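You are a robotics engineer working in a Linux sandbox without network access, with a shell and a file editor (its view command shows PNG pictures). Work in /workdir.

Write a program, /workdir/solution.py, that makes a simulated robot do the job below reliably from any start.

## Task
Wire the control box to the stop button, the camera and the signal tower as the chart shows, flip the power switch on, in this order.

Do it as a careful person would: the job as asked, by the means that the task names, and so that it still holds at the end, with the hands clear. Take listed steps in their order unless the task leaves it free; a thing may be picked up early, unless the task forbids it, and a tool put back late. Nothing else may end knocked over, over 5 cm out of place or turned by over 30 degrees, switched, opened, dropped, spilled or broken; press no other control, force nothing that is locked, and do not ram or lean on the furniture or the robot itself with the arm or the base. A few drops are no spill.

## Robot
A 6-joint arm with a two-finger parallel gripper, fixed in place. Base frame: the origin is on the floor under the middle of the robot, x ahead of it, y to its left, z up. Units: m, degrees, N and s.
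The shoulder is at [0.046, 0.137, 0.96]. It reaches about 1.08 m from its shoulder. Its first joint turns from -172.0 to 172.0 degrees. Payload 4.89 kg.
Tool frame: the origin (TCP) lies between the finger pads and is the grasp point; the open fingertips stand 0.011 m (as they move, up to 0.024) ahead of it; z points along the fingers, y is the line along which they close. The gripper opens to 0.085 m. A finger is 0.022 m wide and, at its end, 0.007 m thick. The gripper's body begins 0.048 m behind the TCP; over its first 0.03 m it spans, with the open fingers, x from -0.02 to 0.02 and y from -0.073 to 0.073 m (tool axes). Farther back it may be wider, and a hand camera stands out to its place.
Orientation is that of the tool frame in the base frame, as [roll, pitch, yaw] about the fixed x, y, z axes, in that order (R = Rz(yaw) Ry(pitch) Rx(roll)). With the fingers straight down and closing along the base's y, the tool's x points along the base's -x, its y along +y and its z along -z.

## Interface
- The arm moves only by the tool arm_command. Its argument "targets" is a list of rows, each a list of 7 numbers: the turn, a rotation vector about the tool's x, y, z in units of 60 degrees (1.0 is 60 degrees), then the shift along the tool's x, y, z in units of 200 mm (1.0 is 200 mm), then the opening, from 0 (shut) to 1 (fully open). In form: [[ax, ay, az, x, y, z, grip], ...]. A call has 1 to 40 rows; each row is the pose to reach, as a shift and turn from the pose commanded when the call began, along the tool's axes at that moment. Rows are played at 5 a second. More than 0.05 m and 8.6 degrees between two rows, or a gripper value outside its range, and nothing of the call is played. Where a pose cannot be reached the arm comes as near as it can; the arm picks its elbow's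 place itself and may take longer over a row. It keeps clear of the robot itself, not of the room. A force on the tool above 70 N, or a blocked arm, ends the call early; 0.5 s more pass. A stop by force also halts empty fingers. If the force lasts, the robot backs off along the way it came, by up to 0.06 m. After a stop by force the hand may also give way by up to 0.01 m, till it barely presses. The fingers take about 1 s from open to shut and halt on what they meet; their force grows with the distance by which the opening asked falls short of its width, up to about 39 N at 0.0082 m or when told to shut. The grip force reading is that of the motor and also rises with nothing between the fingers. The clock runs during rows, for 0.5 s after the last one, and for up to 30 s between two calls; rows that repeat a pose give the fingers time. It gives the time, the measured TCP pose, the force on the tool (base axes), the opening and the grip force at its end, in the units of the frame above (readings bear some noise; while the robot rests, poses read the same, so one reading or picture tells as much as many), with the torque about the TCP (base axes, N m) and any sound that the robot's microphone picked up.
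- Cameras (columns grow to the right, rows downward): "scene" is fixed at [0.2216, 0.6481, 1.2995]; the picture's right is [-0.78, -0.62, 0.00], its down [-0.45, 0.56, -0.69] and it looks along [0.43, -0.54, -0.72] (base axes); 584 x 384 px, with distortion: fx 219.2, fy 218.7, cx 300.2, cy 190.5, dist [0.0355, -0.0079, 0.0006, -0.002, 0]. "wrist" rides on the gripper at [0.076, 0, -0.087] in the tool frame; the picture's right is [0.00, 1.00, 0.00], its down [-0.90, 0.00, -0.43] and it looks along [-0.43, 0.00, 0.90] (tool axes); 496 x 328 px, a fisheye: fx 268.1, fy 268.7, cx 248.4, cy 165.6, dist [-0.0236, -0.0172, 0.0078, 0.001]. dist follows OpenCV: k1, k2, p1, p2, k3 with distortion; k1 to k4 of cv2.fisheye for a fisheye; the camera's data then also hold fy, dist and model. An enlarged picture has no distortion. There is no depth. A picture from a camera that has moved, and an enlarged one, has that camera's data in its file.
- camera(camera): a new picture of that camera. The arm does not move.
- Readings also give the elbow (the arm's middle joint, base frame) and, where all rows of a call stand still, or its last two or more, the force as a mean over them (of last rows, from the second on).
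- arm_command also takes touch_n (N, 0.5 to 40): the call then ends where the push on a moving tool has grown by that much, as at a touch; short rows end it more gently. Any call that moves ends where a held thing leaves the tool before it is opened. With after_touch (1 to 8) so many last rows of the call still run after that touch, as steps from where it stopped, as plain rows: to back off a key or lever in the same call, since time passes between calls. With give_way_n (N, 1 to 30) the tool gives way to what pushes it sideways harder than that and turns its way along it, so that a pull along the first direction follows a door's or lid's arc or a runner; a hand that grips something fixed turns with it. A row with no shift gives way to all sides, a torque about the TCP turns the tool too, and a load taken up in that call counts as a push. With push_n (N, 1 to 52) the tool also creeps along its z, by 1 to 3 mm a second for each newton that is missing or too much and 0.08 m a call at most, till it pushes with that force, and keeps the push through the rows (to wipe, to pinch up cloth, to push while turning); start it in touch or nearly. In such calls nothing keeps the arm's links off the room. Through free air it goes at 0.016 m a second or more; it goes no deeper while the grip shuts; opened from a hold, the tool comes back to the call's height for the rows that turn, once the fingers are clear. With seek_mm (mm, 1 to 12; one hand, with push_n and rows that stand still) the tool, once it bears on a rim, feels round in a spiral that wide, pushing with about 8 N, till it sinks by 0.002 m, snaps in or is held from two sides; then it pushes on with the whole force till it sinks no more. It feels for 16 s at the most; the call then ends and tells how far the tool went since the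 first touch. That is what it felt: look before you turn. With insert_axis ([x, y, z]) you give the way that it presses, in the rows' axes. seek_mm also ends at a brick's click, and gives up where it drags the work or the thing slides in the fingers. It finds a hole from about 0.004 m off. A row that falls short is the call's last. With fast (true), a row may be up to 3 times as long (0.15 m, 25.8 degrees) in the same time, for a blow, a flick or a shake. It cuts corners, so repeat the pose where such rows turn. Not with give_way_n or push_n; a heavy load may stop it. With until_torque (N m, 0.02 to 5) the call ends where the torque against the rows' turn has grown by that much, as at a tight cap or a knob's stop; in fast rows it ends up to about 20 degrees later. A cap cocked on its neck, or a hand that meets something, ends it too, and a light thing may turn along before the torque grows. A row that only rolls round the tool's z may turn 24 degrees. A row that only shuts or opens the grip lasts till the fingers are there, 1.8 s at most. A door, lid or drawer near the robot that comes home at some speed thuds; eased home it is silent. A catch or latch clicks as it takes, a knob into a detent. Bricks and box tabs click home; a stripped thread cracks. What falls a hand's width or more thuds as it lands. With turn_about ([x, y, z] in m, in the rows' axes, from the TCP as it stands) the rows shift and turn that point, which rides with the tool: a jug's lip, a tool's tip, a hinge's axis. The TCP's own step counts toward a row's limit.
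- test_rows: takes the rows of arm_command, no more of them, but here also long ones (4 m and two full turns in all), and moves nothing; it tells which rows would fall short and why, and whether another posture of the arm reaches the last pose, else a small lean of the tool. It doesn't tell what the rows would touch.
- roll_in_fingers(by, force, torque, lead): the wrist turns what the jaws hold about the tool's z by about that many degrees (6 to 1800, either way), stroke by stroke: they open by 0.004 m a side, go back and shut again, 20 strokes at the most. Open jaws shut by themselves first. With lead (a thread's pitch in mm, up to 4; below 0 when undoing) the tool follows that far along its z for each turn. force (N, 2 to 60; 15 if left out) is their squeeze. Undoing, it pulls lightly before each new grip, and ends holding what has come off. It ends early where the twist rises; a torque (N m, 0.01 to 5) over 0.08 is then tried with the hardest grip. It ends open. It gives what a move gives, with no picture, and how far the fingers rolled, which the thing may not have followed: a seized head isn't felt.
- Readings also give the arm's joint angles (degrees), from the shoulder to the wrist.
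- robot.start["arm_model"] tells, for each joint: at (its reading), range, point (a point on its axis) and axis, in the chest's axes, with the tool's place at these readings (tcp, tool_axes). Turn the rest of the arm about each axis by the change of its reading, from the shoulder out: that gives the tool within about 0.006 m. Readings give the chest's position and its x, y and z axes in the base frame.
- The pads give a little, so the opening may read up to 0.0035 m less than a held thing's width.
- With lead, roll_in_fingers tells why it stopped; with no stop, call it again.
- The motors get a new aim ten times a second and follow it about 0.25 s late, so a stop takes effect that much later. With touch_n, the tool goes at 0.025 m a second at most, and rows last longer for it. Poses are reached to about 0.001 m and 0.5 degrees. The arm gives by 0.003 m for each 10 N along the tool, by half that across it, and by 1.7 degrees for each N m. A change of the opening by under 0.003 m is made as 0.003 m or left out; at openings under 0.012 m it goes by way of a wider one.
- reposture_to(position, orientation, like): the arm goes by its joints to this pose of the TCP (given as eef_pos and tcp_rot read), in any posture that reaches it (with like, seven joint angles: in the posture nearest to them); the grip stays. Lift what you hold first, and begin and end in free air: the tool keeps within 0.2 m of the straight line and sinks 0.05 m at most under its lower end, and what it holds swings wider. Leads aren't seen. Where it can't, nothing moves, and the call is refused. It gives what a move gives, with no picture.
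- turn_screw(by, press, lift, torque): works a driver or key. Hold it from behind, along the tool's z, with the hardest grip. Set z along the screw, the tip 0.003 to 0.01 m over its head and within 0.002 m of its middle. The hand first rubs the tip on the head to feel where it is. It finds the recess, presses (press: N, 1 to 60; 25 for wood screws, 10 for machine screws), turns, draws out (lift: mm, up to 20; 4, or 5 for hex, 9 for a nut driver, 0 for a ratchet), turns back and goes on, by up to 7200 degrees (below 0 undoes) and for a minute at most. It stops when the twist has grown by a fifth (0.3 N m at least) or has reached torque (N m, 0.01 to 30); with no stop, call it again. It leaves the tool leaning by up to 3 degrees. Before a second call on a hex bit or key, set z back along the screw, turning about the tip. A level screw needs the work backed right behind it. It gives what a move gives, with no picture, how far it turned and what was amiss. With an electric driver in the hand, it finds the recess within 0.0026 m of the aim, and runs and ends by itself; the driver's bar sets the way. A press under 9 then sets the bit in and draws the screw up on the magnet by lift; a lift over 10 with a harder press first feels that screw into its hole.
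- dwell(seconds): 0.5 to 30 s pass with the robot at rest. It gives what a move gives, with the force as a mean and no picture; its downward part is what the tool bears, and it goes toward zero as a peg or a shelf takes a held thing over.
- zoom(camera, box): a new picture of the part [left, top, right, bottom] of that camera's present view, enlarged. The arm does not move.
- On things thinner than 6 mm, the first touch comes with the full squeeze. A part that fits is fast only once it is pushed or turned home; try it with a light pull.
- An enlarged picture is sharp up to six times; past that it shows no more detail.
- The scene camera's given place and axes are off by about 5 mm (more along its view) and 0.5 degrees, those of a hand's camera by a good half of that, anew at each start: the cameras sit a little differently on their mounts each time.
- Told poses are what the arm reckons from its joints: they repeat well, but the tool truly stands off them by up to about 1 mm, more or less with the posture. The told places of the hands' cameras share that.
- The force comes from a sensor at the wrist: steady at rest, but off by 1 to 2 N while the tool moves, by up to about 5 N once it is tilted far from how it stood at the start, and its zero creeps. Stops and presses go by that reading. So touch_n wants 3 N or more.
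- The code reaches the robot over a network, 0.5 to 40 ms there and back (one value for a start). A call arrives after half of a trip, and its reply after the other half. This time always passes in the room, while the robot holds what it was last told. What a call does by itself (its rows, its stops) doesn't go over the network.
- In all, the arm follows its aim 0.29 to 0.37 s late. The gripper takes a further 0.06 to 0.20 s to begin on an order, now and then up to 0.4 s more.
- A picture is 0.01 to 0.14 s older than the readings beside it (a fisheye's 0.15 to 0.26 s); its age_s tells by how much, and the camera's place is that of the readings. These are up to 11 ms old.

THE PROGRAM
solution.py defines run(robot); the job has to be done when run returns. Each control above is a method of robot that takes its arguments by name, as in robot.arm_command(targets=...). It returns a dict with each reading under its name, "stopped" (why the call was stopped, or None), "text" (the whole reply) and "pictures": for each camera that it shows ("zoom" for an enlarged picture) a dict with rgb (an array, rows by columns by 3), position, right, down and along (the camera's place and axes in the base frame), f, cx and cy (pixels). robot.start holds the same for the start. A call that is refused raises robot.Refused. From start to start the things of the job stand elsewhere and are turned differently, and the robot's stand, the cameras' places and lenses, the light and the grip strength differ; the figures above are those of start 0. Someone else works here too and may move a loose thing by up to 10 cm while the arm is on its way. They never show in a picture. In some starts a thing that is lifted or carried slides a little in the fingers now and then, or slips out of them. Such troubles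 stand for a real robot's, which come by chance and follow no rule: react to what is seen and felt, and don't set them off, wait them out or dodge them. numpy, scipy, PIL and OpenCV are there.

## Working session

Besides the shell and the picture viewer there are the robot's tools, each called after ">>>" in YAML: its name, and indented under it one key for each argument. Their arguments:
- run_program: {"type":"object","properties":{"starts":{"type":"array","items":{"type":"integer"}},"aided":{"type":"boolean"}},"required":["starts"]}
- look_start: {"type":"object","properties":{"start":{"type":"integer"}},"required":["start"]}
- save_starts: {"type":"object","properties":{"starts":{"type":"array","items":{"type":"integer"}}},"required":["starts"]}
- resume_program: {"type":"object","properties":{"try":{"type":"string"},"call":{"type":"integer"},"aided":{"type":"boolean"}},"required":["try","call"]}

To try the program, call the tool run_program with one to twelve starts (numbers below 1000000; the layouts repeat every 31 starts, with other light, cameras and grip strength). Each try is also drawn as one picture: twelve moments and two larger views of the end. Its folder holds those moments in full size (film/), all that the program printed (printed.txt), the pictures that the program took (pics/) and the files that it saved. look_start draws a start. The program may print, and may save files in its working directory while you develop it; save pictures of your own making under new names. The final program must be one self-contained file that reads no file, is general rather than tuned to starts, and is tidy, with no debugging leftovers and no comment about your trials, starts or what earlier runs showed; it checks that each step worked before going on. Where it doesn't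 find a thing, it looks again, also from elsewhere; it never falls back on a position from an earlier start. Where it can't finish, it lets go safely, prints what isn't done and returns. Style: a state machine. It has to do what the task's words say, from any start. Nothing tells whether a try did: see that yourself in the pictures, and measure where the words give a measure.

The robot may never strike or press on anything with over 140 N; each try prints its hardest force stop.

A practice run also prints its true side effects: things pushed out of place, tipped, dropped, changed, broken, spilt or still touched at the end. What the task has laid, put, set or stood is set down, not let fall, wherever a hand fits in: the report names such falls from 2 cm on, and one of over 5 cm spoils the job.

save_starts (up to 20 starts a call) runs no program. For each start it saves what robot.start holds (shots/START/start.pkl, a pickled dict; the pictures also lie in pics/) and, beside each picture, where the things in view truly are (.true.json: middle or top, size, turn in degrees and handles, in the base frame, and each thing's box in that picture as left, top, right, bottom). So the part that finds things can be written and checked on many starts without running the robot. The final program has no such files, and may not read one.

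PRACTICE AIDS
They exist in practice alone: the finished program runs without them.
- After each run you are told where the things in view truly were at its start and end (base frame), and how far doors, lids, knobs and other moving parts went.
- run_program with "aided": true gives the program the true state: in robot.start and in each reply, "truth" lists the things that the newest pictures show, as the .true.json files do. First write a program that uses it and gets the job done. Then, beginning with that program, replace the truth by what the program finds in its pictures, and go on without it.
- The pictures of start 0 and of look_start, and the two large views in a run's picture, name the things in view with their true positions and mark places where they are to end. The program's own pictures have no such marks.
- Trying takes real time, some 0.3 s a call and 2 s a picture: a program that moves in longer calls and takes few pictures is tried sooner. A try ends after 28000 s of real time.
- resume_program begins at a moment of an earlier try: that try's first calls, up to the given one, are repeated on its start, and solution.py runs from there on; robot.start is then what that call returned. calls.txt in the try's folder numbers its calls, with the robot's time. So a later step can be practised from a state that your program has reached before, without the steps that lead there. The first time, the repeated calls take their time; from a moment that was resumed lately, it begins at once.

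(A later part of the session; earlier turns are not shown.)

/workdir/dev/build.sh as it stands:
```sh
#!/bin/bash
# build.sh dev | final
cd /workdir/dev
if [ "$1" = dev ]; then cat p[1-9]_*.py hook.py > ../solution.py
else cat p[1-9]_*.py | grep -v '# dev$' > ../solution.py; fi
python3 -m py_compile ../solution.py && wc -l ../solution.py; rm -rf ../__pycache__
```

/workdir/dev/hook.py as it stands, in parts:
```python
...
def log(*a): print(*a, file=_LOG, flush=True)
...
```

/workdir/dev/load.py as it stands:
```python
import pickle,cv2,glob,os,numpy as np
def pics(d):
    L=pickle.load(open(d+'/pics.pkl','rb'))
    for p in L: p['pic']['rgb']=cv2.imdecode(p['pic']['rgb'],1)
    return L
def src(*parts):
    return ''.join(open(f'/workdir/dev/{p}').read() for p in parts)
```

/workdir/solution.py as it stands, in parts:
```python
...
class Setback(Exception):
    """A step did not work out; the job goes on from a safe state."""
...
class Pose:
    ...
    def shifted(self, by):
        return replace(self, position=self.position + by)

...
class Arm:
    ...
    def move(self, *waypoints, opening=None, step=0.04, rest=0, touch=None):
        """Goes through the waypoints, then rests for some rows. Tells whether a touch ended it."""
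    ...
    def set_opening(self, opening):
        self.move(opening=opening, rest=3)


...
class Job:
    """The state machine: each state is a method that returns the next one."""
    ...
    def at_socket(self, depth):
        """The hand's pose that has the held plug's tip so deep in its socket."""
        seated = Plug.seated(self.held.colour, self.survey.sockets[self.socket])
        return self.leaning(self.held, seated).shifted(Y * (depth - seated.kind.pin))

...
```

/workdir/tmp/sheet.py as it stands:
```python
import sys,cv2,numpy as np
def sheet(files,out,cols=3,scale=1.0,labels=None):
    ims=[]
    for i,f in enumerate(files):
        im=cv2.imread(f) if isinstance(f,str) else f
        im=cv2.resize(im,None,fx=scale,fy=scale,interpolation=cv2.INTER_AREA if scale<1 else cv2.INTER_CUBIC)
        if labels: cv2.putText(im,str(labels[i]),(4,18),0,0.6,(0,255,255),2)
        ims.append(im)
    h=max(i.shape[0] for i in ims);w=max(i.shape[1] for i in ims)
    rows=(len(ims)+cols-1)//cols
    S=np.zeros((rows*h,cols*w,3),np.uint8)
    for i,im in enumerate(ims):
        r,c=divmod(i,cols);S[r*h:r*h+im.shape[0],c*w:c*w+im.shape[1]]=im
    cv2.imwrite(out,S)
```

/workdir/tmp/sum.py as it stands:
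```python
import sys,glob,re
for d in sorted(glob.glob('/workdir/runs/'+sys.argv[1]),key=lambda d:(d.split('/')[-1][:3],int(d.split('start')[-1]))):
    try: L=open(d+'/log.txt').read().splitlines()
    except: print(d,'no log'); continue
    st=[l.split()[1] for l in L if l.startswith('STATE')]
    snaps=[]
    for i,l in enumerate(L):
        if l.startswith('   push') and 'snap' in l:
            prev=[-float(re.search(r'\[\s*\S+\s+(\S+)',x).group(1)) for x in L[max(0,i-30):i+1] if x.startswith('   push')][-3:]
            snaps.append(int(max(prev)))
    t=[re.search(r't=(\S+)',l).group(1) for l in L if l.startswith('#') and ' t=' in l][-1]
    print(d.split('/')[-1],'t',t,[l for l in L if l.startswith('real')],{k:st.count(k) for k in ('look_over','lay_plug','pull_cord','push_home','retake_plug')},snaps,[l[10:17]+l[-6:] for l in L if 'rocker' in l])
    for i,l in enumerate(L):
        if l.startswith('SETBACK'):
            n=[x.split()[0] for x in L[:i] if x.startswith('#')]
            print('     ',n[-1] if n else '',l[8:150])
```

>>> run_program:
  starts: [6,8,9,10,12,16,17,18,20,21,22,23]
  aided: true

```text
start 6: the program ran to its end; ended at 376 s after 205 calls; force stops 0; side effects: none; picture: runs/016_start6/film.png
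truly, at the start (base frame, m): red lead middle [0.314, 0.582, 0.743]; red plug middle [0.137, 0.595, 0.748], turned 85.0 degrees; red plug middle [0.491, 0.567, 0.748], turned -95.0 degrees; blue lead middle [0.401, 0.533, 0.743]; blue plug middle [0.196, 0.532, 0.746], turned 90.0 degrees; blue plug middle [0.605, 0.534, 0.746], turned -90.0 degrees; yellow lead middle [0.435, 0.456, 0.743]; yellow plug middle [0.202, 0.442, 0.747], turned 93.0 degrees; yellow plug middle [0.667, 0.465, 0.747], turned -87.0 degrees; power switch middle [0.395, 0.732, 0.816], turned to -10.0 degrees (shut -10.0, open 10.0)
truly, at the end (base frame, m): red lead middle [0.203, 0.588, 0.76]; red plug middle [0.13, 0.68, 0.78], turned 0.0 degrees; red plug middle [0.255, 0.68, 0.78], turned -1.0 degrees; blue lead middle [0.455, 0.58, 0.759]; blue plug middle [0.355, 0.681, 0.78], turned 0.0 degrees; blue plug middle [0.535, 0.681, 0.78], turned 0.0 degrees; yellow lead middle [0.539, 0.572, 0.758]; yellow plug middle [0.405, 0.679, 0.78], turned 0.0 degrees; yellow plug middle [0.66, 0.679, 0.78], turned -1.0 degrees; power switch middle [0.395, 0.732, 0.816], turned to 10.0 degrees (shut -10.0, open 10.0); wiring chart middle [0.37, 0.922, 0.873], turned -10.0 degrees
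truly, parts that move: power switch turns from -10 (shut) to 10 (open) degrees: -10 at the start, -10 to 10 on the way, 10 at the end
All three leads are wired and the power is on.

start 8: the program ran to its end; ended at 363 s after 208 calls; force stops 0; side effects: none; picture: runs/016_start8/film.png
truly, at the start (base frame, m): red lead middle [0.348, 0.535, 0.743]; red plug middle [0.172, 0.561, 0.748], turned 81.0 degrees; red plug middle [0.523, 0.507, 0.748], turned -99.0 degrees; blue lead middle [0.473, 0.48, 0.743]; blue plug middle [0.269, 0.488, 0.746], turned 88.0 degrees; blue plug middle [0.677, 0.471, 0.746], turned -92.0 degrees; yellow lead middle [0.448, 0.397, 0.743]; yellow plug middle [0.215, 0.402, 0.747], turned 88.0 degrees; yellow plug middle [0.681, 0.387, 0.747], turned -92.0 degrees; power switch middle [0.445, 0.682, 0.816], turned to -10.0 degrees (shut -10.0, open 10.0)
truly, at the end (base frame, m): red lead middle [0.253, 0.538, 0.76]; red plug middle [0.18, 0.63, 0.78], turned 0.0 degrees; red plug middle [0.305, 0.629, 0.78], turned 0.0 degrees; blue lead middle [0.505, 0.53, 0.759]; blue plug middle [0.405, 0.631, 0.78], turned 0.0 degrees; blue plug middle [0.585, 0.631, 0.78], turned 0.0 degrees; yellow lead middle [0.589, 0.522, 0.758]; yellow plug middle [0.455, 0.629, 0.78], turned 0.0 degrees; yellow plug middle [0.71, 0.629, 0.78], turned -1.0 degrees; power switch middle [0.445, 0.682, 0.816], turned to 10.0 degrees (shut -10.0, open 10.0); wiring chart middle [0.508, 0.859, 0.873], turned 2.0 degrees
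truly, parts that move: power switch turns from -10 (shut) to 10 (open) degrees: -10 at the start, -10 to 10 on the way, 10 at the end
All three leads are wired and the power is on.

start 9: the program ran to its end; ended at 464 s after 247 calls; force stops 0; side effects: none; picture: runs/016_start9/film.png
truly, at the start (base frame, m): red lead middle [0.296, 0.667, 0.745]; red plug middle [0.118, 0.679, 0.747], turned 85.0 degrees; red plug middle [0.475, 0.664, 0.748], turned -90.0 degrees; blue lead middle [0.468, 0.634, 0.743]; blue plug middle [0.274, 0.698, 0.746], turned 72.0 degrees; blue plug middle [0.663, 0.569, 0.746], turned -108.0 degrees; yellow lead middle [0.34, 0.607, 0.743]; yellow plug middle [0.11, 0.574, 0.747], turned 97.0 degrees; yellow plug middle [0.571, 0.635, 0.748], turned -83.0 degrees; power switch middle [0.395, 0.783, 0.816], turned to -10.0 degrees (shut -10.0, open 10.0)
truly, at the end (base frame, m): red lead middle [0.204, 0.639, 0.76]; red plug middle [0.13, 0.73, 0.78], turned 0.0 degrees; red plug middle [0.255, 0.73, 0.78], turned 0.0 degrees; blue lead middle [0.454, 0.63, 0.759]; blue plug middle [0.355, 0.731, 0.78], turned 0.0 degrees; blue plug middle [0.535, 0.731, 0.78], turned 0.0 degrees; yellow lead middle [0.539, 0.622, 0.758]; yellow plug middle [0.405, 0.73, 0.78], turned 1.0 degrees; yellow plug middle [0.66, 0.73, 0.78], turned -1.0 degrees; power switch middle [0.395, 0.783, 0.816], turned to 10.0 degrees (shut -10.0, open 10.0); wiring chart middle [0.329, 0.985, 0.873], turned -3.0 degrees
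truly, parts that move: power switch turns from -10 (shut) to 10 (open) degrees: -10 at the start, -10 to 10 on the way, 10 at the end
All three leads are wired and the power is on.

start 10: the program ran to its end; ended at 403 s after 216 calls; force stops 0; side effects: none; picture: runs/016_start10/film.png
truly, at the start (base frame, m): red lead middle [0.353, 0.676, 0.743]; red plug middle [0.176, 0.687, 0.748], turned 86.0 degrees; red plug middle [0.531, 0.664, 0.748], turned -94.0 degrees; blue lead middle [0.398, 0.605, 0.743]; blue plug middle [0.195, 0.623, 0.746], turned 85.0 degrees; blue plug middle [0.602, 0.587, 0.746], turned -95.0 degrees; yellow lead middle [0.513, 0.555, 0.743]; yellow plug middle [0.28, 0.547, 0.747], turned 91.0 degrees; yellow plug middle [0.745, 0.556, 0.747], turned -89.0 degrees; power switch middle [0.395, 0.783, 0.816], turned to -10.0 degrees (shut -10.0, open 10.0)
truly, at the end (base frame, m): red lead middle [0.205, 0.638, 0.762]; red plug middle [0.13, 0.73, 0.781], turned 1.0 degrees; red plug middle [0.255, 0.73, 0.78], turned 0.0 degrees; blue lead middle [0.455, 0.63, 0.759]; blue plug middle [0.355, 0.731, 0.78], turned 0.0 degrees; blue plug middle [0.535, 0.731, 0.78], turned 0.0 degrees; yellow lead middle [0.538, 0.623, 0.758]; yellow plug middle [0.405, 0.73, 0.78], turned 0.0 degrees; yellow plug middle [0.66, 0.73, 0.78], turned 0.0 degrees; power switch middle [0.395, 0.783, 0.816], turned to 10.0 degrees (shut -10.0, open 10.0); wiring chart middle [0.409, 0.973, 0.873], turned 2.0 degrees
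truly, parts that move: power switch turns from -10 (shut) to 10 (open) degrees: -10 at the start, -10 to 10 on the way, 10 at the end
All three leads are wired and the power is on.

start 12: the program ran to its end; ended at 431 s after 235 calls; force stops 0; side effects: none; picture: runs/016_start12/film.png
truly, at the start (base frame, m): red lead middle [0.335, 0.531, 0.743]; red plug middle [0.158, 0.537, 0.748], turned 88.0 degrees; red plug middle [0.513, 0.522, 0.748], turned -92.0 degrees; blue lead middle [0.512, 0.458, 0.743]; blue plug middle [0.307, 0.464, 0.746], turned 88.0 degrees; blue plug middle [0.716, 0.452, 0.746], turned -92.0 degrees; yellow lead middle [0.418, 0.372, 0.743]; yellow plug middle [0.188, 0.337, 0.747], turned 98.0 degrees; yellow plug middle [0.649, 0.401, 0.747], turned -82.0 degrees; power switch middle [0.495, 0.632, 0.816], turned to -10.0 degrees (shut -10.0, open 10.0)
truly, at the end (base frame, m): red lead middle [0.304, 0.488, 0.761]; red plug middle [0.23, 0.579, 0.78], turned 0.0 degrees; red plug middle [0.355, 0.58, 0.78], turned 0.0 degrees; blue lead middle [0.555, 0.48, 0.759]; blue plug middle [0.455, 0.581, 0.78], turned 0.0 degrees; blue plug middle [0.635, 0.581, 0.78], turned 0.0 degrees; yellow lead middle [0.637, 0.472, 0.757]; yellow plug middle [0.505, 0.579, 0.78], turned 0.0 degrees; yellow plug middle [0.76, 0.579, 0.78], turned 0.0 degrees; power switch middle [0.495, 0.632, 0.816], turned to 10.0 degrees (shut -10.0, open 10.0); wiring chart middle [0.414, 0.854, 0.873], turned 5.0 degrees
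truly, parts that move: power switch turns from -10 (shut) to 10 (open) degrees: -10 at the start, -10 to 10 on the way, 10 at the end
All three leads are wired and the power is on.

start 16: the program ran to its end; ended at 426 s after 236 calls; force stops 0; side effects: none; picture: runs/016_start16/film.png
truly, at the start (base frame, m): red lead middle [0.515, 0.532, 0.743]; red plug middle [0.337, 0.542, 0.748], turned 87.0 degrees; red plug middle [0.692, 0.521, 0.748], turned -93.0 degrees; blue lead middle [0.527, 0.435, 0.743]; blue plug middle [0.323, 0.447, 0.746], turned 86.0 degrees; blue plug middle [0.731, 0.421, 0.746], turned -94.0 degrees; yellow lead middle [0.572, 0.38, 0.743]; yellow plug middle [0.339, 0.387, 0.747], turned 87.0 degrees; yellow plug middle [0.804, 0.367, 0.747], turned -93.0 degrees; power switch middle [0.545, 0.632, 0.816], turned to -10.0 degrees (shut -10.0, open 10.0)
truly, at the end (base frame, m): red lead middle [0.355, 0.488, 0.762]; red plug middle [0.28, 0.579, 0.78], turned 0.0 degrees; red plug middle [0.405, 0.579, 0.78], turned 0.0 degrees; blue lead middle [0.605, 0.48, 0.759]; blue plug middle [0.505, 0.581, 0.78], turned 0.0 degrees; blue plug middle [0.685, 0.581, 0.78], turned 0.0 degrees; yellow lead middle [0.688, 0.472, 0.758]; yellow plug middle [0.555, 0.579, 0.78], turned 0.0 degrees; yellow plug middle [0.81, 0.579, 0.78], turned -1.0 degrees; power switch middle [0.545, 0.632, 0.816], turned to 10.0 degrees (shut -10.0, open 10.0); wiring chart middle [0.428, 0.851, 0.873], turned 0.0 degrees
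truly, parts that move: power switch turns from -10 (shut) to 10 (open) degrees: -10 at the start, -10 to 10 on the way, 10 at the end
All three leads are wired and the power is on.

start 17: the program ran to its end; ended at 410 s after 221 calls; force stops 0; side effects: none; picture: runs/016_start17/film.png
truly, at the start (base frame, m): red lead middle [0.328, 0.522, 0.743]; red plug middle [0.163, 0.48, 0.748], turned 117.0 degrees; red plug middle [0.503, 0.526, 0.748], turned -91.0 degrees; blue lead middle [0.438, 0.485, 0.743]; blue plug middle [0.233, 0.484, 0.746], turned 88.0 degrees; blue plug middle [0.641, 0.49, 0.746], turned -88.0 degrees; yellow lead middle [0.385, 0.409, 0.743]; yellow plug middle [0.152, 0.408, 0.747], turned 89.0 degrees; yellow plug middle [0.618, 0.404, 0.747], turned -91.0 degrees; power switch middle [0.445, 0.633, 0.816], turned to -10.0 degrees (shut -10.0, open 10.0)
truly, at the end (base frame, m): red lead middle [0.255, 0.489, 0.761]; red plug middle [0.18, 0.58, 0.78], turned 0.0 degrees; red plug middle [0.305, 0.579, 0.78], turned -1.0 degrees; blue lead middle [0.505, 0.481, 0.759]; blue plug middle [0.405, 0.581, 0.78], turned 0.0 degrees; blue plug middle [0.585, 0.581, 0.78], turned 0.0 degrees; yellow lead middle [0.588, 0.473, 0.759]; yellow plug middle [0.455, 0.58, 0.78], turned 0.0 degrees; yellow plug middle [0.71, 0.579, 0.781], turned 0.0 degrees; power switch middle [0.445, 0.633, 0.816], turned to 10.0 degrees (shut -10.0, open 10.0); wiring chart middle [0.35, 0.838, 0.873], turned 1.0 degrees
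truly, parts that move: power switch turns from -10 (shut) to 10 (open) degrees: -10 at the start, -10 to 10 on the way, 10 at the end
All three leads are wired and the power is on.

start 18: the program ran to its end; ended at 469 s after 249 calls; force stops 0; side effects: none; picture: runs/016_start18/film.png
truly, at the start (base frame, m): red lead middle [0.455, 0.516, 0.744]; red plug middle [0.28, 0.489, 0.747], turned 97.0 degrees; red plug middle [0.631, 0.538, 0.748], turned -83.0 degrees; blue lead middle [0.565, 0.522, 0.743]; blue plug middle [0.361, 0.535, 0.746], turned 86.0 degrees; blue plug middle [0.768, 0.508, 0.746], turned -94.0 degrees; yellow lead middle [0.504, 0.4, 0.743]; yellow plug middle [0.273, 0.43, 0.747], turned 82.0 degrees; yellow plug middle [0.734, 0.364, 0.747], turned -98.0 degrees; power switch middle [0.545, 0.632, 0.816], turned to -10.0 degrees (shut -10.0, open 10.0)
truly, at the end (base frame, m): red lead middle [0.353, 0.489, 0.76]; red plug middle [0.28, 0.58, 0.78], turned 0.0 degrees; red plug middle [0.405, 0.579, 0.78], turned 0.0 degrees; blue lead middle [0.605, 0.48, 0.759]; blue plug middle [0.505, 0.581, 0.78], turned 0.0 degrees; blue plug middle [0.685, 0.581, 0.78], turned 0.0 degrees; yellow lead middle [0.688, 0.472, 0.758]; yellow plug middle [0.555, 0.579, 0.78], turned 0.0 degrees; yellow plug middle [0.81, 0.579, 0.78], turned 0.0 degrees; power switch middle [0.545, 0.632, 0.816], turned to 10.0 degrees (shut -10.0, open 10.0); wiring chart middle [0.531, 0.83, 0.873], turned 6.0 degrees
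truly, parts that move: power switch turns from -10 (shut) to 10 (open) degrees: -10 at the start, -10 to 10 on the way, 10 at the end
All three leads are wired and the power is on.

start 20: the program ran to its end; ended at 392 s after 220 calls; force stops 0; side effects: none; picture: runs/016_start20/film.png
truly, at the start (base frame, m): red lead middle [0.518, 0.621, 0.743]; red plug middle [0.342, 0.594, 0.748], turned 99.0 degrees; blue lead middle [0.429, 0.567, 0.743]; blue plug middle [0.227, 0.535, 0.746], turned 99.0 degrees; blue plug middle [0.631, 0.598, 0.746], turned -81.0 degrees; yellow lead middle [0.536, 0.497, 0.743]; yellow plug middle [0.303, 0.487, 0.747], turned 92.0 degrees; yellow plug middle [0.768, 0.501, 0.747], turned -88.0 degrees
truly, at the end (base frame, m): red lead middle [0.303, 0.588, 0.761]; red plug middle [0.23, 0.679, 0.78], turned 0.0 degrees; red plug middle [0.355, 0.679, 0.78], turned -1.0 degrees; blue lead middle [0.555, 0.58, 0.759]; blue plug middle [0.455, 0.681, 0.78], turned 0.0 degrees; blue plug middle [0.635, 0.681, 0.78], turned 0.0 degrees; yellow lead middle [0.639, 0.572, 0.758]; yellow plug middle [0.505, 0.679, 0.78], turned 0.0 degrees; yellow plug middle [0.76, 0.679, 0.781], turned -1.0 degrees; power switch middle [0.495, 0.732, 0.816], turned to 10.0 degrees (shut -10.0, open 10.0); wiring chart middle [0.367, 0.952, 0.873], turned 0.0 degrees
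truly, parts that move: power switch turns from -10 (shut) to 10 (open) degrees: -10 at the start, -10 to 10 on the way, 10 at the end
All three leads are wired and the power is on.

start 21: the program ran to its end; ended at 326 s after 188 calls; force stops 0; side effects: none; picture: runs/016_start21/film.png
truly, at the start (base frame, m): red lead middle [0.365, 0.651, 0.744]; red plug middle [0.187, 0.65, 0.747], turned 89.0 degrees; red plug middle [0.542, 0.661, 0.747], turned -86.0 degrees; blue lead middle [0.504, 0.617, 0.743]; blue plug middle [0.301, 0.592, 0.746], turned 96.0 degrees; blue plug middle [0.705, 0.642, 0.746], turned -81.0 degrees; yellow lead middle [0.311, 0.526, 0.743]; yellow plug middle [0.079, 0.512, 0.747], turned 93.0 degrees; yellow plug middle [0.544, 0.533, 0.747], turned -87.0 degrees; power switch middle [0.395, 0.783, 0.816], turned to -10.0 degrees (shut -10.0, open 10.0)
truly, at the end (base frame, m): red lead middle [0.204, 0.639, 0.761]; red plug middle [0.13, 0.73, 0.78], turned 0.0 degrees; red plug middle [0.255, 0.73, 0.78], turned 0.0 degrees; blue lead middle [0.456, 0.631, 0.759]; blue plug middle [0.355, 0.731, 0.78], turned 0.0 degrees; blue plug middle [0.535, 0.731, 0.78], turned 0.0 degrees; yellow lead middle [0.538, 0.622, 0.758]; yellow plug middle [0.405, 0.73, 0.78], turned 0.0 degrees; yellow plug middle [0.66, 0.73, 0.78], turned -1.0 degrees; power switch middle [0.395, 0.783, 0.816], turned to 10.0 degrees (shut -10.0, open 10.0); wiring chart middle [0.491, 0.988, 0.873], turned -8.0 degrees
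truly, parts that move: power switch turns from -10 (shut) to 10 (open) degrees: -10 at the start, -10 to 10 on the way, 10 at the end
All three leads are wired and the power is on.

start 22: the program ran to its end; ended at 434 s after 234 calls; force stops 0; side effects: none; picture: runs/016_start22/film.png
truly, at the start (base frame, m): red lead middle [0.336, 0.58, 0.743]; red plug middle [0.159, 0.563, 0.748], turned 95.0 degrees; red plug middle [0.513, 0.595, 0.748], turned -85.0 degrees; blue lead middle [0.493, 0.464, 0.743]; blue plug middle [0.289, 0.448, 0.746], turned 94.0 degrees; blue plug middle [0.697, 0.479, 0.746], turned -86.0 degrees; yellow lead middle [0.391, 0.544, 0.743]; yellow plug middle [0.163, 0.494, 0.747], turned 102.0 degrees; yellow plug middle [0.619, 0.588, 0.747], turned -78.0 degrees; power switch middle [0.445, 0.682, 0.816], turned to -10.0 degrees (shut -10.0, open 10.0)
truly, at the end (base frame, m): red lead middle [0.253, 0.538, 0.761]; red plug middle [0.18, 0.629, 0.78], turned 0.0 degrees; red plug middle [0.305, 0.63, 0.78], turned 0.0 degrees; blue lead middle [0.505, 0.53, 0.759]; blue plug middle [0.405, 0.631, 0.78], turned 0.0 degrees; blue plug middle [0.585, 0.631, 0.78], turned 0.0 degrees; yellow lead middle [0.588, 0.522, 0.758]; yellow plug middle [0.455, 0.629, 0.78], turned 0.0 degrees; yellow plug middle [0.71, 0.629, 0.78], turned 0.0 degrees; power switch middle [0.445, 0.682, 0.816], turned to 10.0 degrees (shut -10.0, open 10.0); wiring chart middle [0.448, 0.904, 0.873], turned 4.0 degrees
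truly, parts that move: power switch turns from -10 (shut) to 10 (open) degrees: -10 at the start, -10 to 10 on the way, 10 at the end
All three leads are wired and the power is on.

start 23: the program ran to its end; ended at 399 s after 218 calls; force stops 0; side effects: none; picture: runs/016_start23/film.png
truly, at the start (base frame, m): red lead middle [0.414, 0.567, 0.743]; red plug middle [0.236, 0.569, 0.748], turned 89.0 degrees; red plug middle [0.591, 0.563, 0.748], turned -91.0 degrees; blue lead middle [0.435, 0.466, 0.743]; blue plug middle [0.236, 0.496, 0.746], turned 85.0 degrees; blue plug middle [0.633, 0.453, 0.746], turned -81.0 degrees; yellow lead middle [0.604, 0.466, 0.744]; yellow plug middle [0.377, 0.415, 0.747], turned 97.0 degrees; yellow plug middle [0.835, 0.495, 0.747], turned -86.0 degrees; power switch middle [0.445, 0.683, 0.816], turned to -10.0 degrees (shut -10.0, open 10.0)
truly, at the end (base frame, m): red lead middle [0.254, 0.537, 0.764]; red plug middle [0.18, 0.629, 0.781], turned 1.0 degrees; red plug middle [0.305, 0.629, 0.78], turned 0.0 degrees; blue lead middle [0.504, 0.53, 0.76]; blue plug middle [0.405, 0.631, 0.78], turned 0.0 degrees; blue plug middle [0.585, 0.631, 0.78], turned 0.0 degrees; yellow lead middle [0.589, 0.522, 0.758]; yellow plug middle [0.455, 0.63, 0.78], turned 0.0 degrees; yellow plug middle [0.71, 0.629, 0.781], turned -1.0 degrees; power switch middle [0.445, 0.683, 0.816], turned to 10.0 degrees (shut -10.0, open 10.0); wiring chart middle [0.405, 0.884, 0.873], turned 12.0 degrees
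truly, parts that move: power switch turns from -10 (shut) to 10 (open) degrees: -10 at the start, -10 to 10 on the way, 10 at the end
All three leads are wired and the power is on.
```

```bash
cd /workdir; python3 tmp/sum.py '016_*'; python3 - <<'E'
import sys,glob; sys.path.insert(0,'dev'); sys.path.insert(0,'tmp')
from load import *
from sheet import sheet
ims=[];lab=[]
for d in sorted(glob.glob('runs/016_*')):
    L=[p for p in pics(d) if p['cam']=='wrist']
    p=[p for p in L if abs(p['rot'][1]-40)<2][0]
    ims.append(np.ascontiguousarray(p['pic']['rgb'][::-1,::-1,::-1][0:190,110:420])); lab.append(d.split('start')[1])
sheet(ims,'tmp/a.png',4,0.9,lab)
E
```

```text
016_start6 t 376.3 ['real 458 pics 43'] {'look_over': 8, 'lay_plug': 1, 'pull_cord': 0, 'push_home': 6, 'retake_plug': 0} [19, 16, 12, 10, 17, 19] ['-0.00388 True']
016_start8 t 363.5 ['real 458 pics 43'] {'look_over': 8, 'lay_plug': 1, 'pull_cord': 0, 'push_home': 6, 'retake_plug': 0} [16, 19, 12, 18, 24, 21] ['-0.00384 True']
016_start9 t 463.7 ['real 580 pics 48'] {'look_over': 11, 'lay_plug': 4, 'pull_cord': 0, 'push_home': 6, 'retake_plug': 0} [18, 18, 10, 17, 15, 17] ['-0.00383 True']
016_start10 t 402.6 ['real 502 pics 44'] {'look_over': 9, 'lay_plug': 2, 'pull_cord': 0, 'push_home': 6, 'retake_plug': 0} [18, 9, 9, 19, 19, 16] ['-0.00374 True']
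016_start12 t 431.2 ['real 544 pics 46'] {'look_over': 10, 'lay_plug': 3, 'pull_cord': 0, 'push_home': 6, 'retake_plug': 0} [18, 9, 16, 16, 20, 20] ['-0.00355 True']
016_start16 t 425.5 ['real 523 pics 46'] {'look_over': 10, 'lay_plug': 3, 'pull_cord': 0, 'push_home': 6, 'retake_plug': 0} [15, 20, 18, 14, 18, 22] ['-0.00373 True']
016_start17 t 409.9 ['real 518 pics 44'] {'look_over': 9, 'lay_plug': 2, 'pull_cord': 0, 'push_home': 6, 'retake_plug': 0} [16, 18, 12, 27, 16, 24] ['-0.00378 True']
016_start18 t 468.9 ['real 582 pics 48'] {'look_over': 11, 'lay_plug': 4, 'pull_cord': 0, 'push_home': 6, 'retake_plug': 0} [12, 16, 18, 10, 18, 21] ['-0.00335 True']
016_start20 t 392.4 ['real 491 pics 44'] {'look_over': 9, 'lay_plug': 2, 'pull_cord': 0, 'push_home': 6, 'retake_plug': 0} [26, 17, 17, 10, 14, 14] ['-0.00348 True']
016_start21 t 325.9 ['real 412 pics 40'] {'look_over': 7, 'lay_plug': 0, 'pull_cord': 0, 'push_home': 6, 'retake_plug': 0} [19, 27, 20, 20, 19, 16] ['-0.00323 True']
016_start22 t 433.6 ['real 539 pics 47'] {'look_over': 10, 'lay_plug': 3, 'pull_cord': 0, 'push_home': 6, 'retake_plug': 0} [27, 15, 11, 19, 21, 15] ['-0.00321 True']
016_start23 t 399.4 ['real 518 pics 44'] {'look_over': 9, 'lay_plug': 2, 'pull_cord': 0, 'push_home': 6, 'retake_plug': 0} [25, 17, 10, 16, 9, 16] ['-0.00425 True']
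```

View /workdir/tmp/a.png

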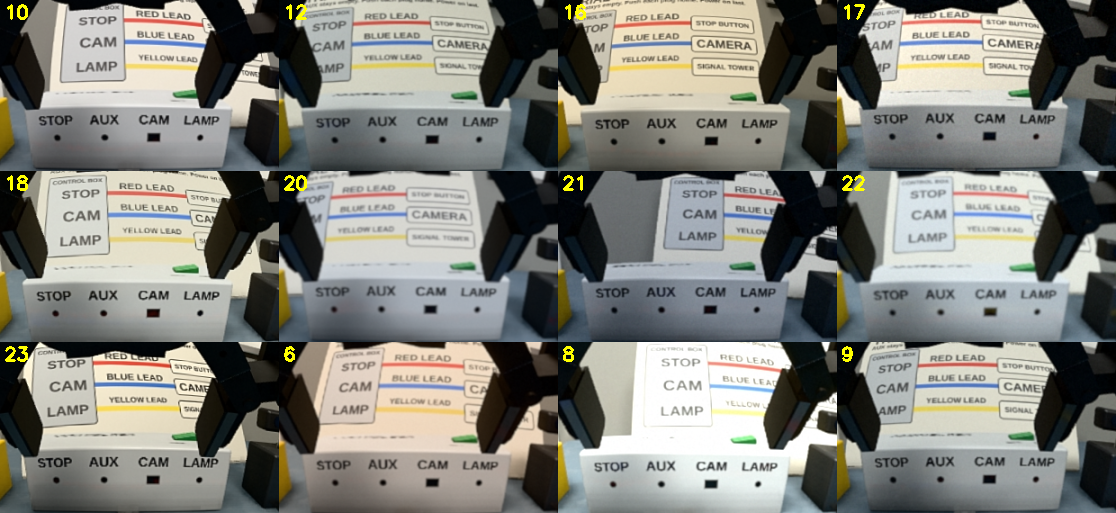

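View /workdir/runs/016_start9/film.png

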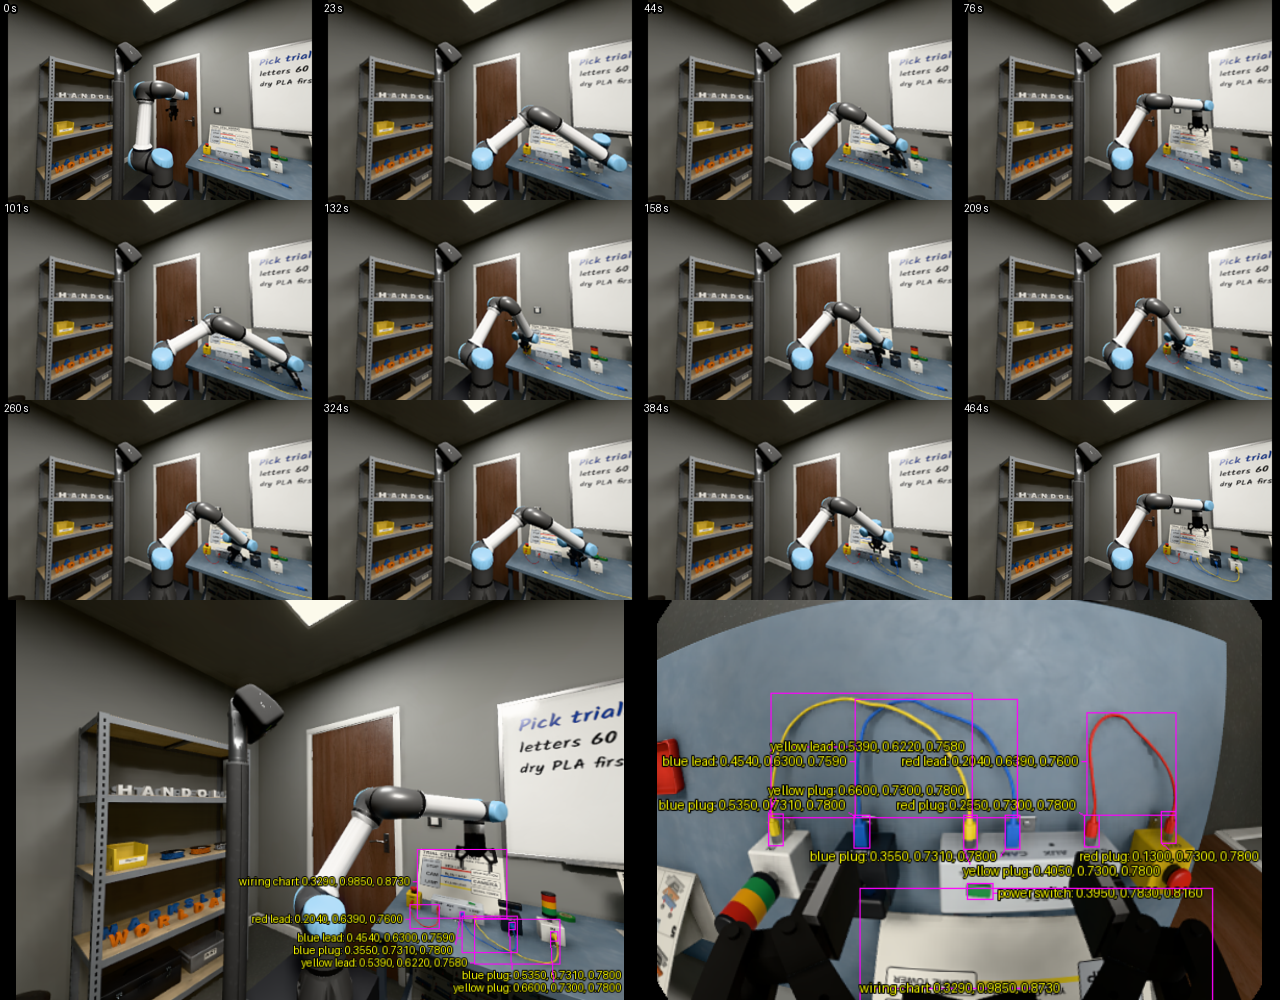

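```bash
cd /workdir && grep -n -B6 -A14 "SETBACK" runs/014_start13/log.txt | cut -c1-260 | head -70; grep -il "slid\|slip" runs/01[3-6]*/log.txt runs/01[3-6]*/calls.txt
```

```text
53-#28 t=44.9 rows=8 p=[0.7027, 0.4106, 0.7658] r=[-180.0, 20.0, -176.7] F=[0.8, 0.8, -0.1] w=0.0316 j7=20.3 el=88.8  stopped in row 8: the force on the tool changed by as much as was asked; the commanded pose now lies on the ro 
54-   short -0.8
55-#29 t=45.7 rows=1 p=[0.7028, 0.4106, 0.7658] r=[-180.0, 20.0, -176.7] F=[0.6, 0.9, 0.0] w=0.0316 j7=20.3 el=88.9   
56-#30 t=47.7 rows=4 p=[0.7027, 0.411, 0.7669] r=[-180.0, 20.0, -176.7] F=[0.54, 0.43, 0.06] w=0.016 j7=20.3 el=88.9   
57-STATE lay_plug
58-#31 t=52.8 rows=13 p=[0.7625, 0.4284, 0.8112] r=[-179.9, 19.8, -177.7] F=[0.1, 0.2, -0.7] w=0.0 j7=20.7 el=75.3  stopped in row 8: the held thing left the tool; the commanded pose is now the measured one 
59:SETBACK lay_plug stopped in row 8: the held thing left the tool; the commanded pose is now the measured one
60-STATE recover
61-#32 t=54.6 rows=4 p=[0.7625, 0.4284, 0.8113] r=[-179.9, 19.8, -177.7] F=[0.08, 0.08, -0.48] w=0.01 j7=20.7 el=75.3   
62-STATE look_over
63-#33 t=55.5 rows=1 p=[0.7625, 0.4284, 0.8303] r=[-179.9, 19.8, -177.7] F=[-0.3, -0.3, -1.0] w=0.01 j7=20.7 el=74.9   
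64-#34 t=59.3 rows=16 p=[0.5655, 0.481, 1.0258] r=[-179.9, -5.7, -90.2] F=[-0.39, 0.32, 0.52] w=0.0848 j7=-55.5 el=67.8   
65-#35 camera
66-   plug? red [ 0.152 -0.096] 0.0 1.27 [12, 1]
67-   plug? red [-0.202 -0.114] 180.0 1.24 [12, 1]
68-   plug? blue [ 0.216 -0.164] 10.0 1.3 [12, 1]
69-   plug? blue [-0.186 -0.196] 180.0 1.22 [12, 1]
70-   plug? yellow [ 0.392 -0.164] 10.0 1.15 [12, 1]
71-   plug? yellow [-0.072 -0.21 ] 190.0 0.96 [12, 1]
72-   map [] {'red': [(-201, -113, 180), (152, -95, 0)], 'blue': [(-185, -195, 180), (216, -163, 9)], 'yellow': [(-71, -209, -170), (392, -163, 9)]}
73-STATE choose
```

```bash
cd /workdir && cat > dev/faults.py <<'E'

# ---- dev: the program itself lets go of plugs / aims badly, to exercise its recovery code
_rng = [None]; _left = Counter(drop=5, half=1, aim=1)
def _rand(job):
    if _rng[0] is None: _rng[0] = np.random.default_rng(int(job.robot.start['pictures']['scene']['rgb'].sum()) % 2**31)
    return _rng[0]
_draw = Job.draw
def _draw_f(self, *waypoints):
    r = _rand(self)
    if self.held is not None and _left['drop'] > 0 and r.random() < (0.6 if self.held.colour == 'blue' else 0.3):
        _left['drop'] -= 1
        way = self.arm.way(waypoints, 0.02); k = int(r.integers(2, max(3, len(way))))
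        log('   FAULT drop', self.held.colour, k, len(way))
        self.arm.move(*way[:k], step=0.021, touch=9.0)
        self.arm.move(*way[k:k + 3], opening=0.05, step=0.021, rest=2)
        self.arm.set_opening(0.0)
        raise Setback('FAULT drop')
    return _draw(self, *waypoints)
Job.draw = _draw_f
_push = Job.push_home
def push_home(self):
    r = _rand(self); u = r.random()
    if _left['half'] > 0 and u < 0.25:
        _left['half'] -= 1
        d = float(r.choice([0.003, 0.006, 0.008, 0.010]))
        log('   FAULT half', self.held.colour, d)
        self.in_doubt = self.socket
        self.arm.move(self.at_socket(-0.004).shifted(self.socket_shift), step=0.008)
        self.arm.move(self.at_socket(d).shifted(self.socket_shift), step=0.002, rest=2)
        self.arm.set_opening(0.03); self.held = None
        raise Setback('FAULT half')
    if _left['aim'] > 0 and u > 0.7:
        _left['aim'] -= 1
        e = r.choice([-1, 1]) * 0.0045 * (X if r.random() < 0.5 else Z)
        log('   FAULT aim', self.held.colour, e)
        self.socket_shift = self.socket_shift + e
    return _push(self)
Job.push_home = push_home
E
python3 - <<'E'
p='/workdir/dev/build.sh';s=open(p).read()
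s=s.replace('''if [ "$1" = dev ]; then cat p[1-9]_*.py hook.py > ../solution.py''','''if [ "$1" = dev ]; then cat p[1-9]_*.py hook.py $2 > ../solution.py''')
open(p,'w').write(s)
E
dev/build.sh dev faults.py
```

```text
1613 ../solution.py
```

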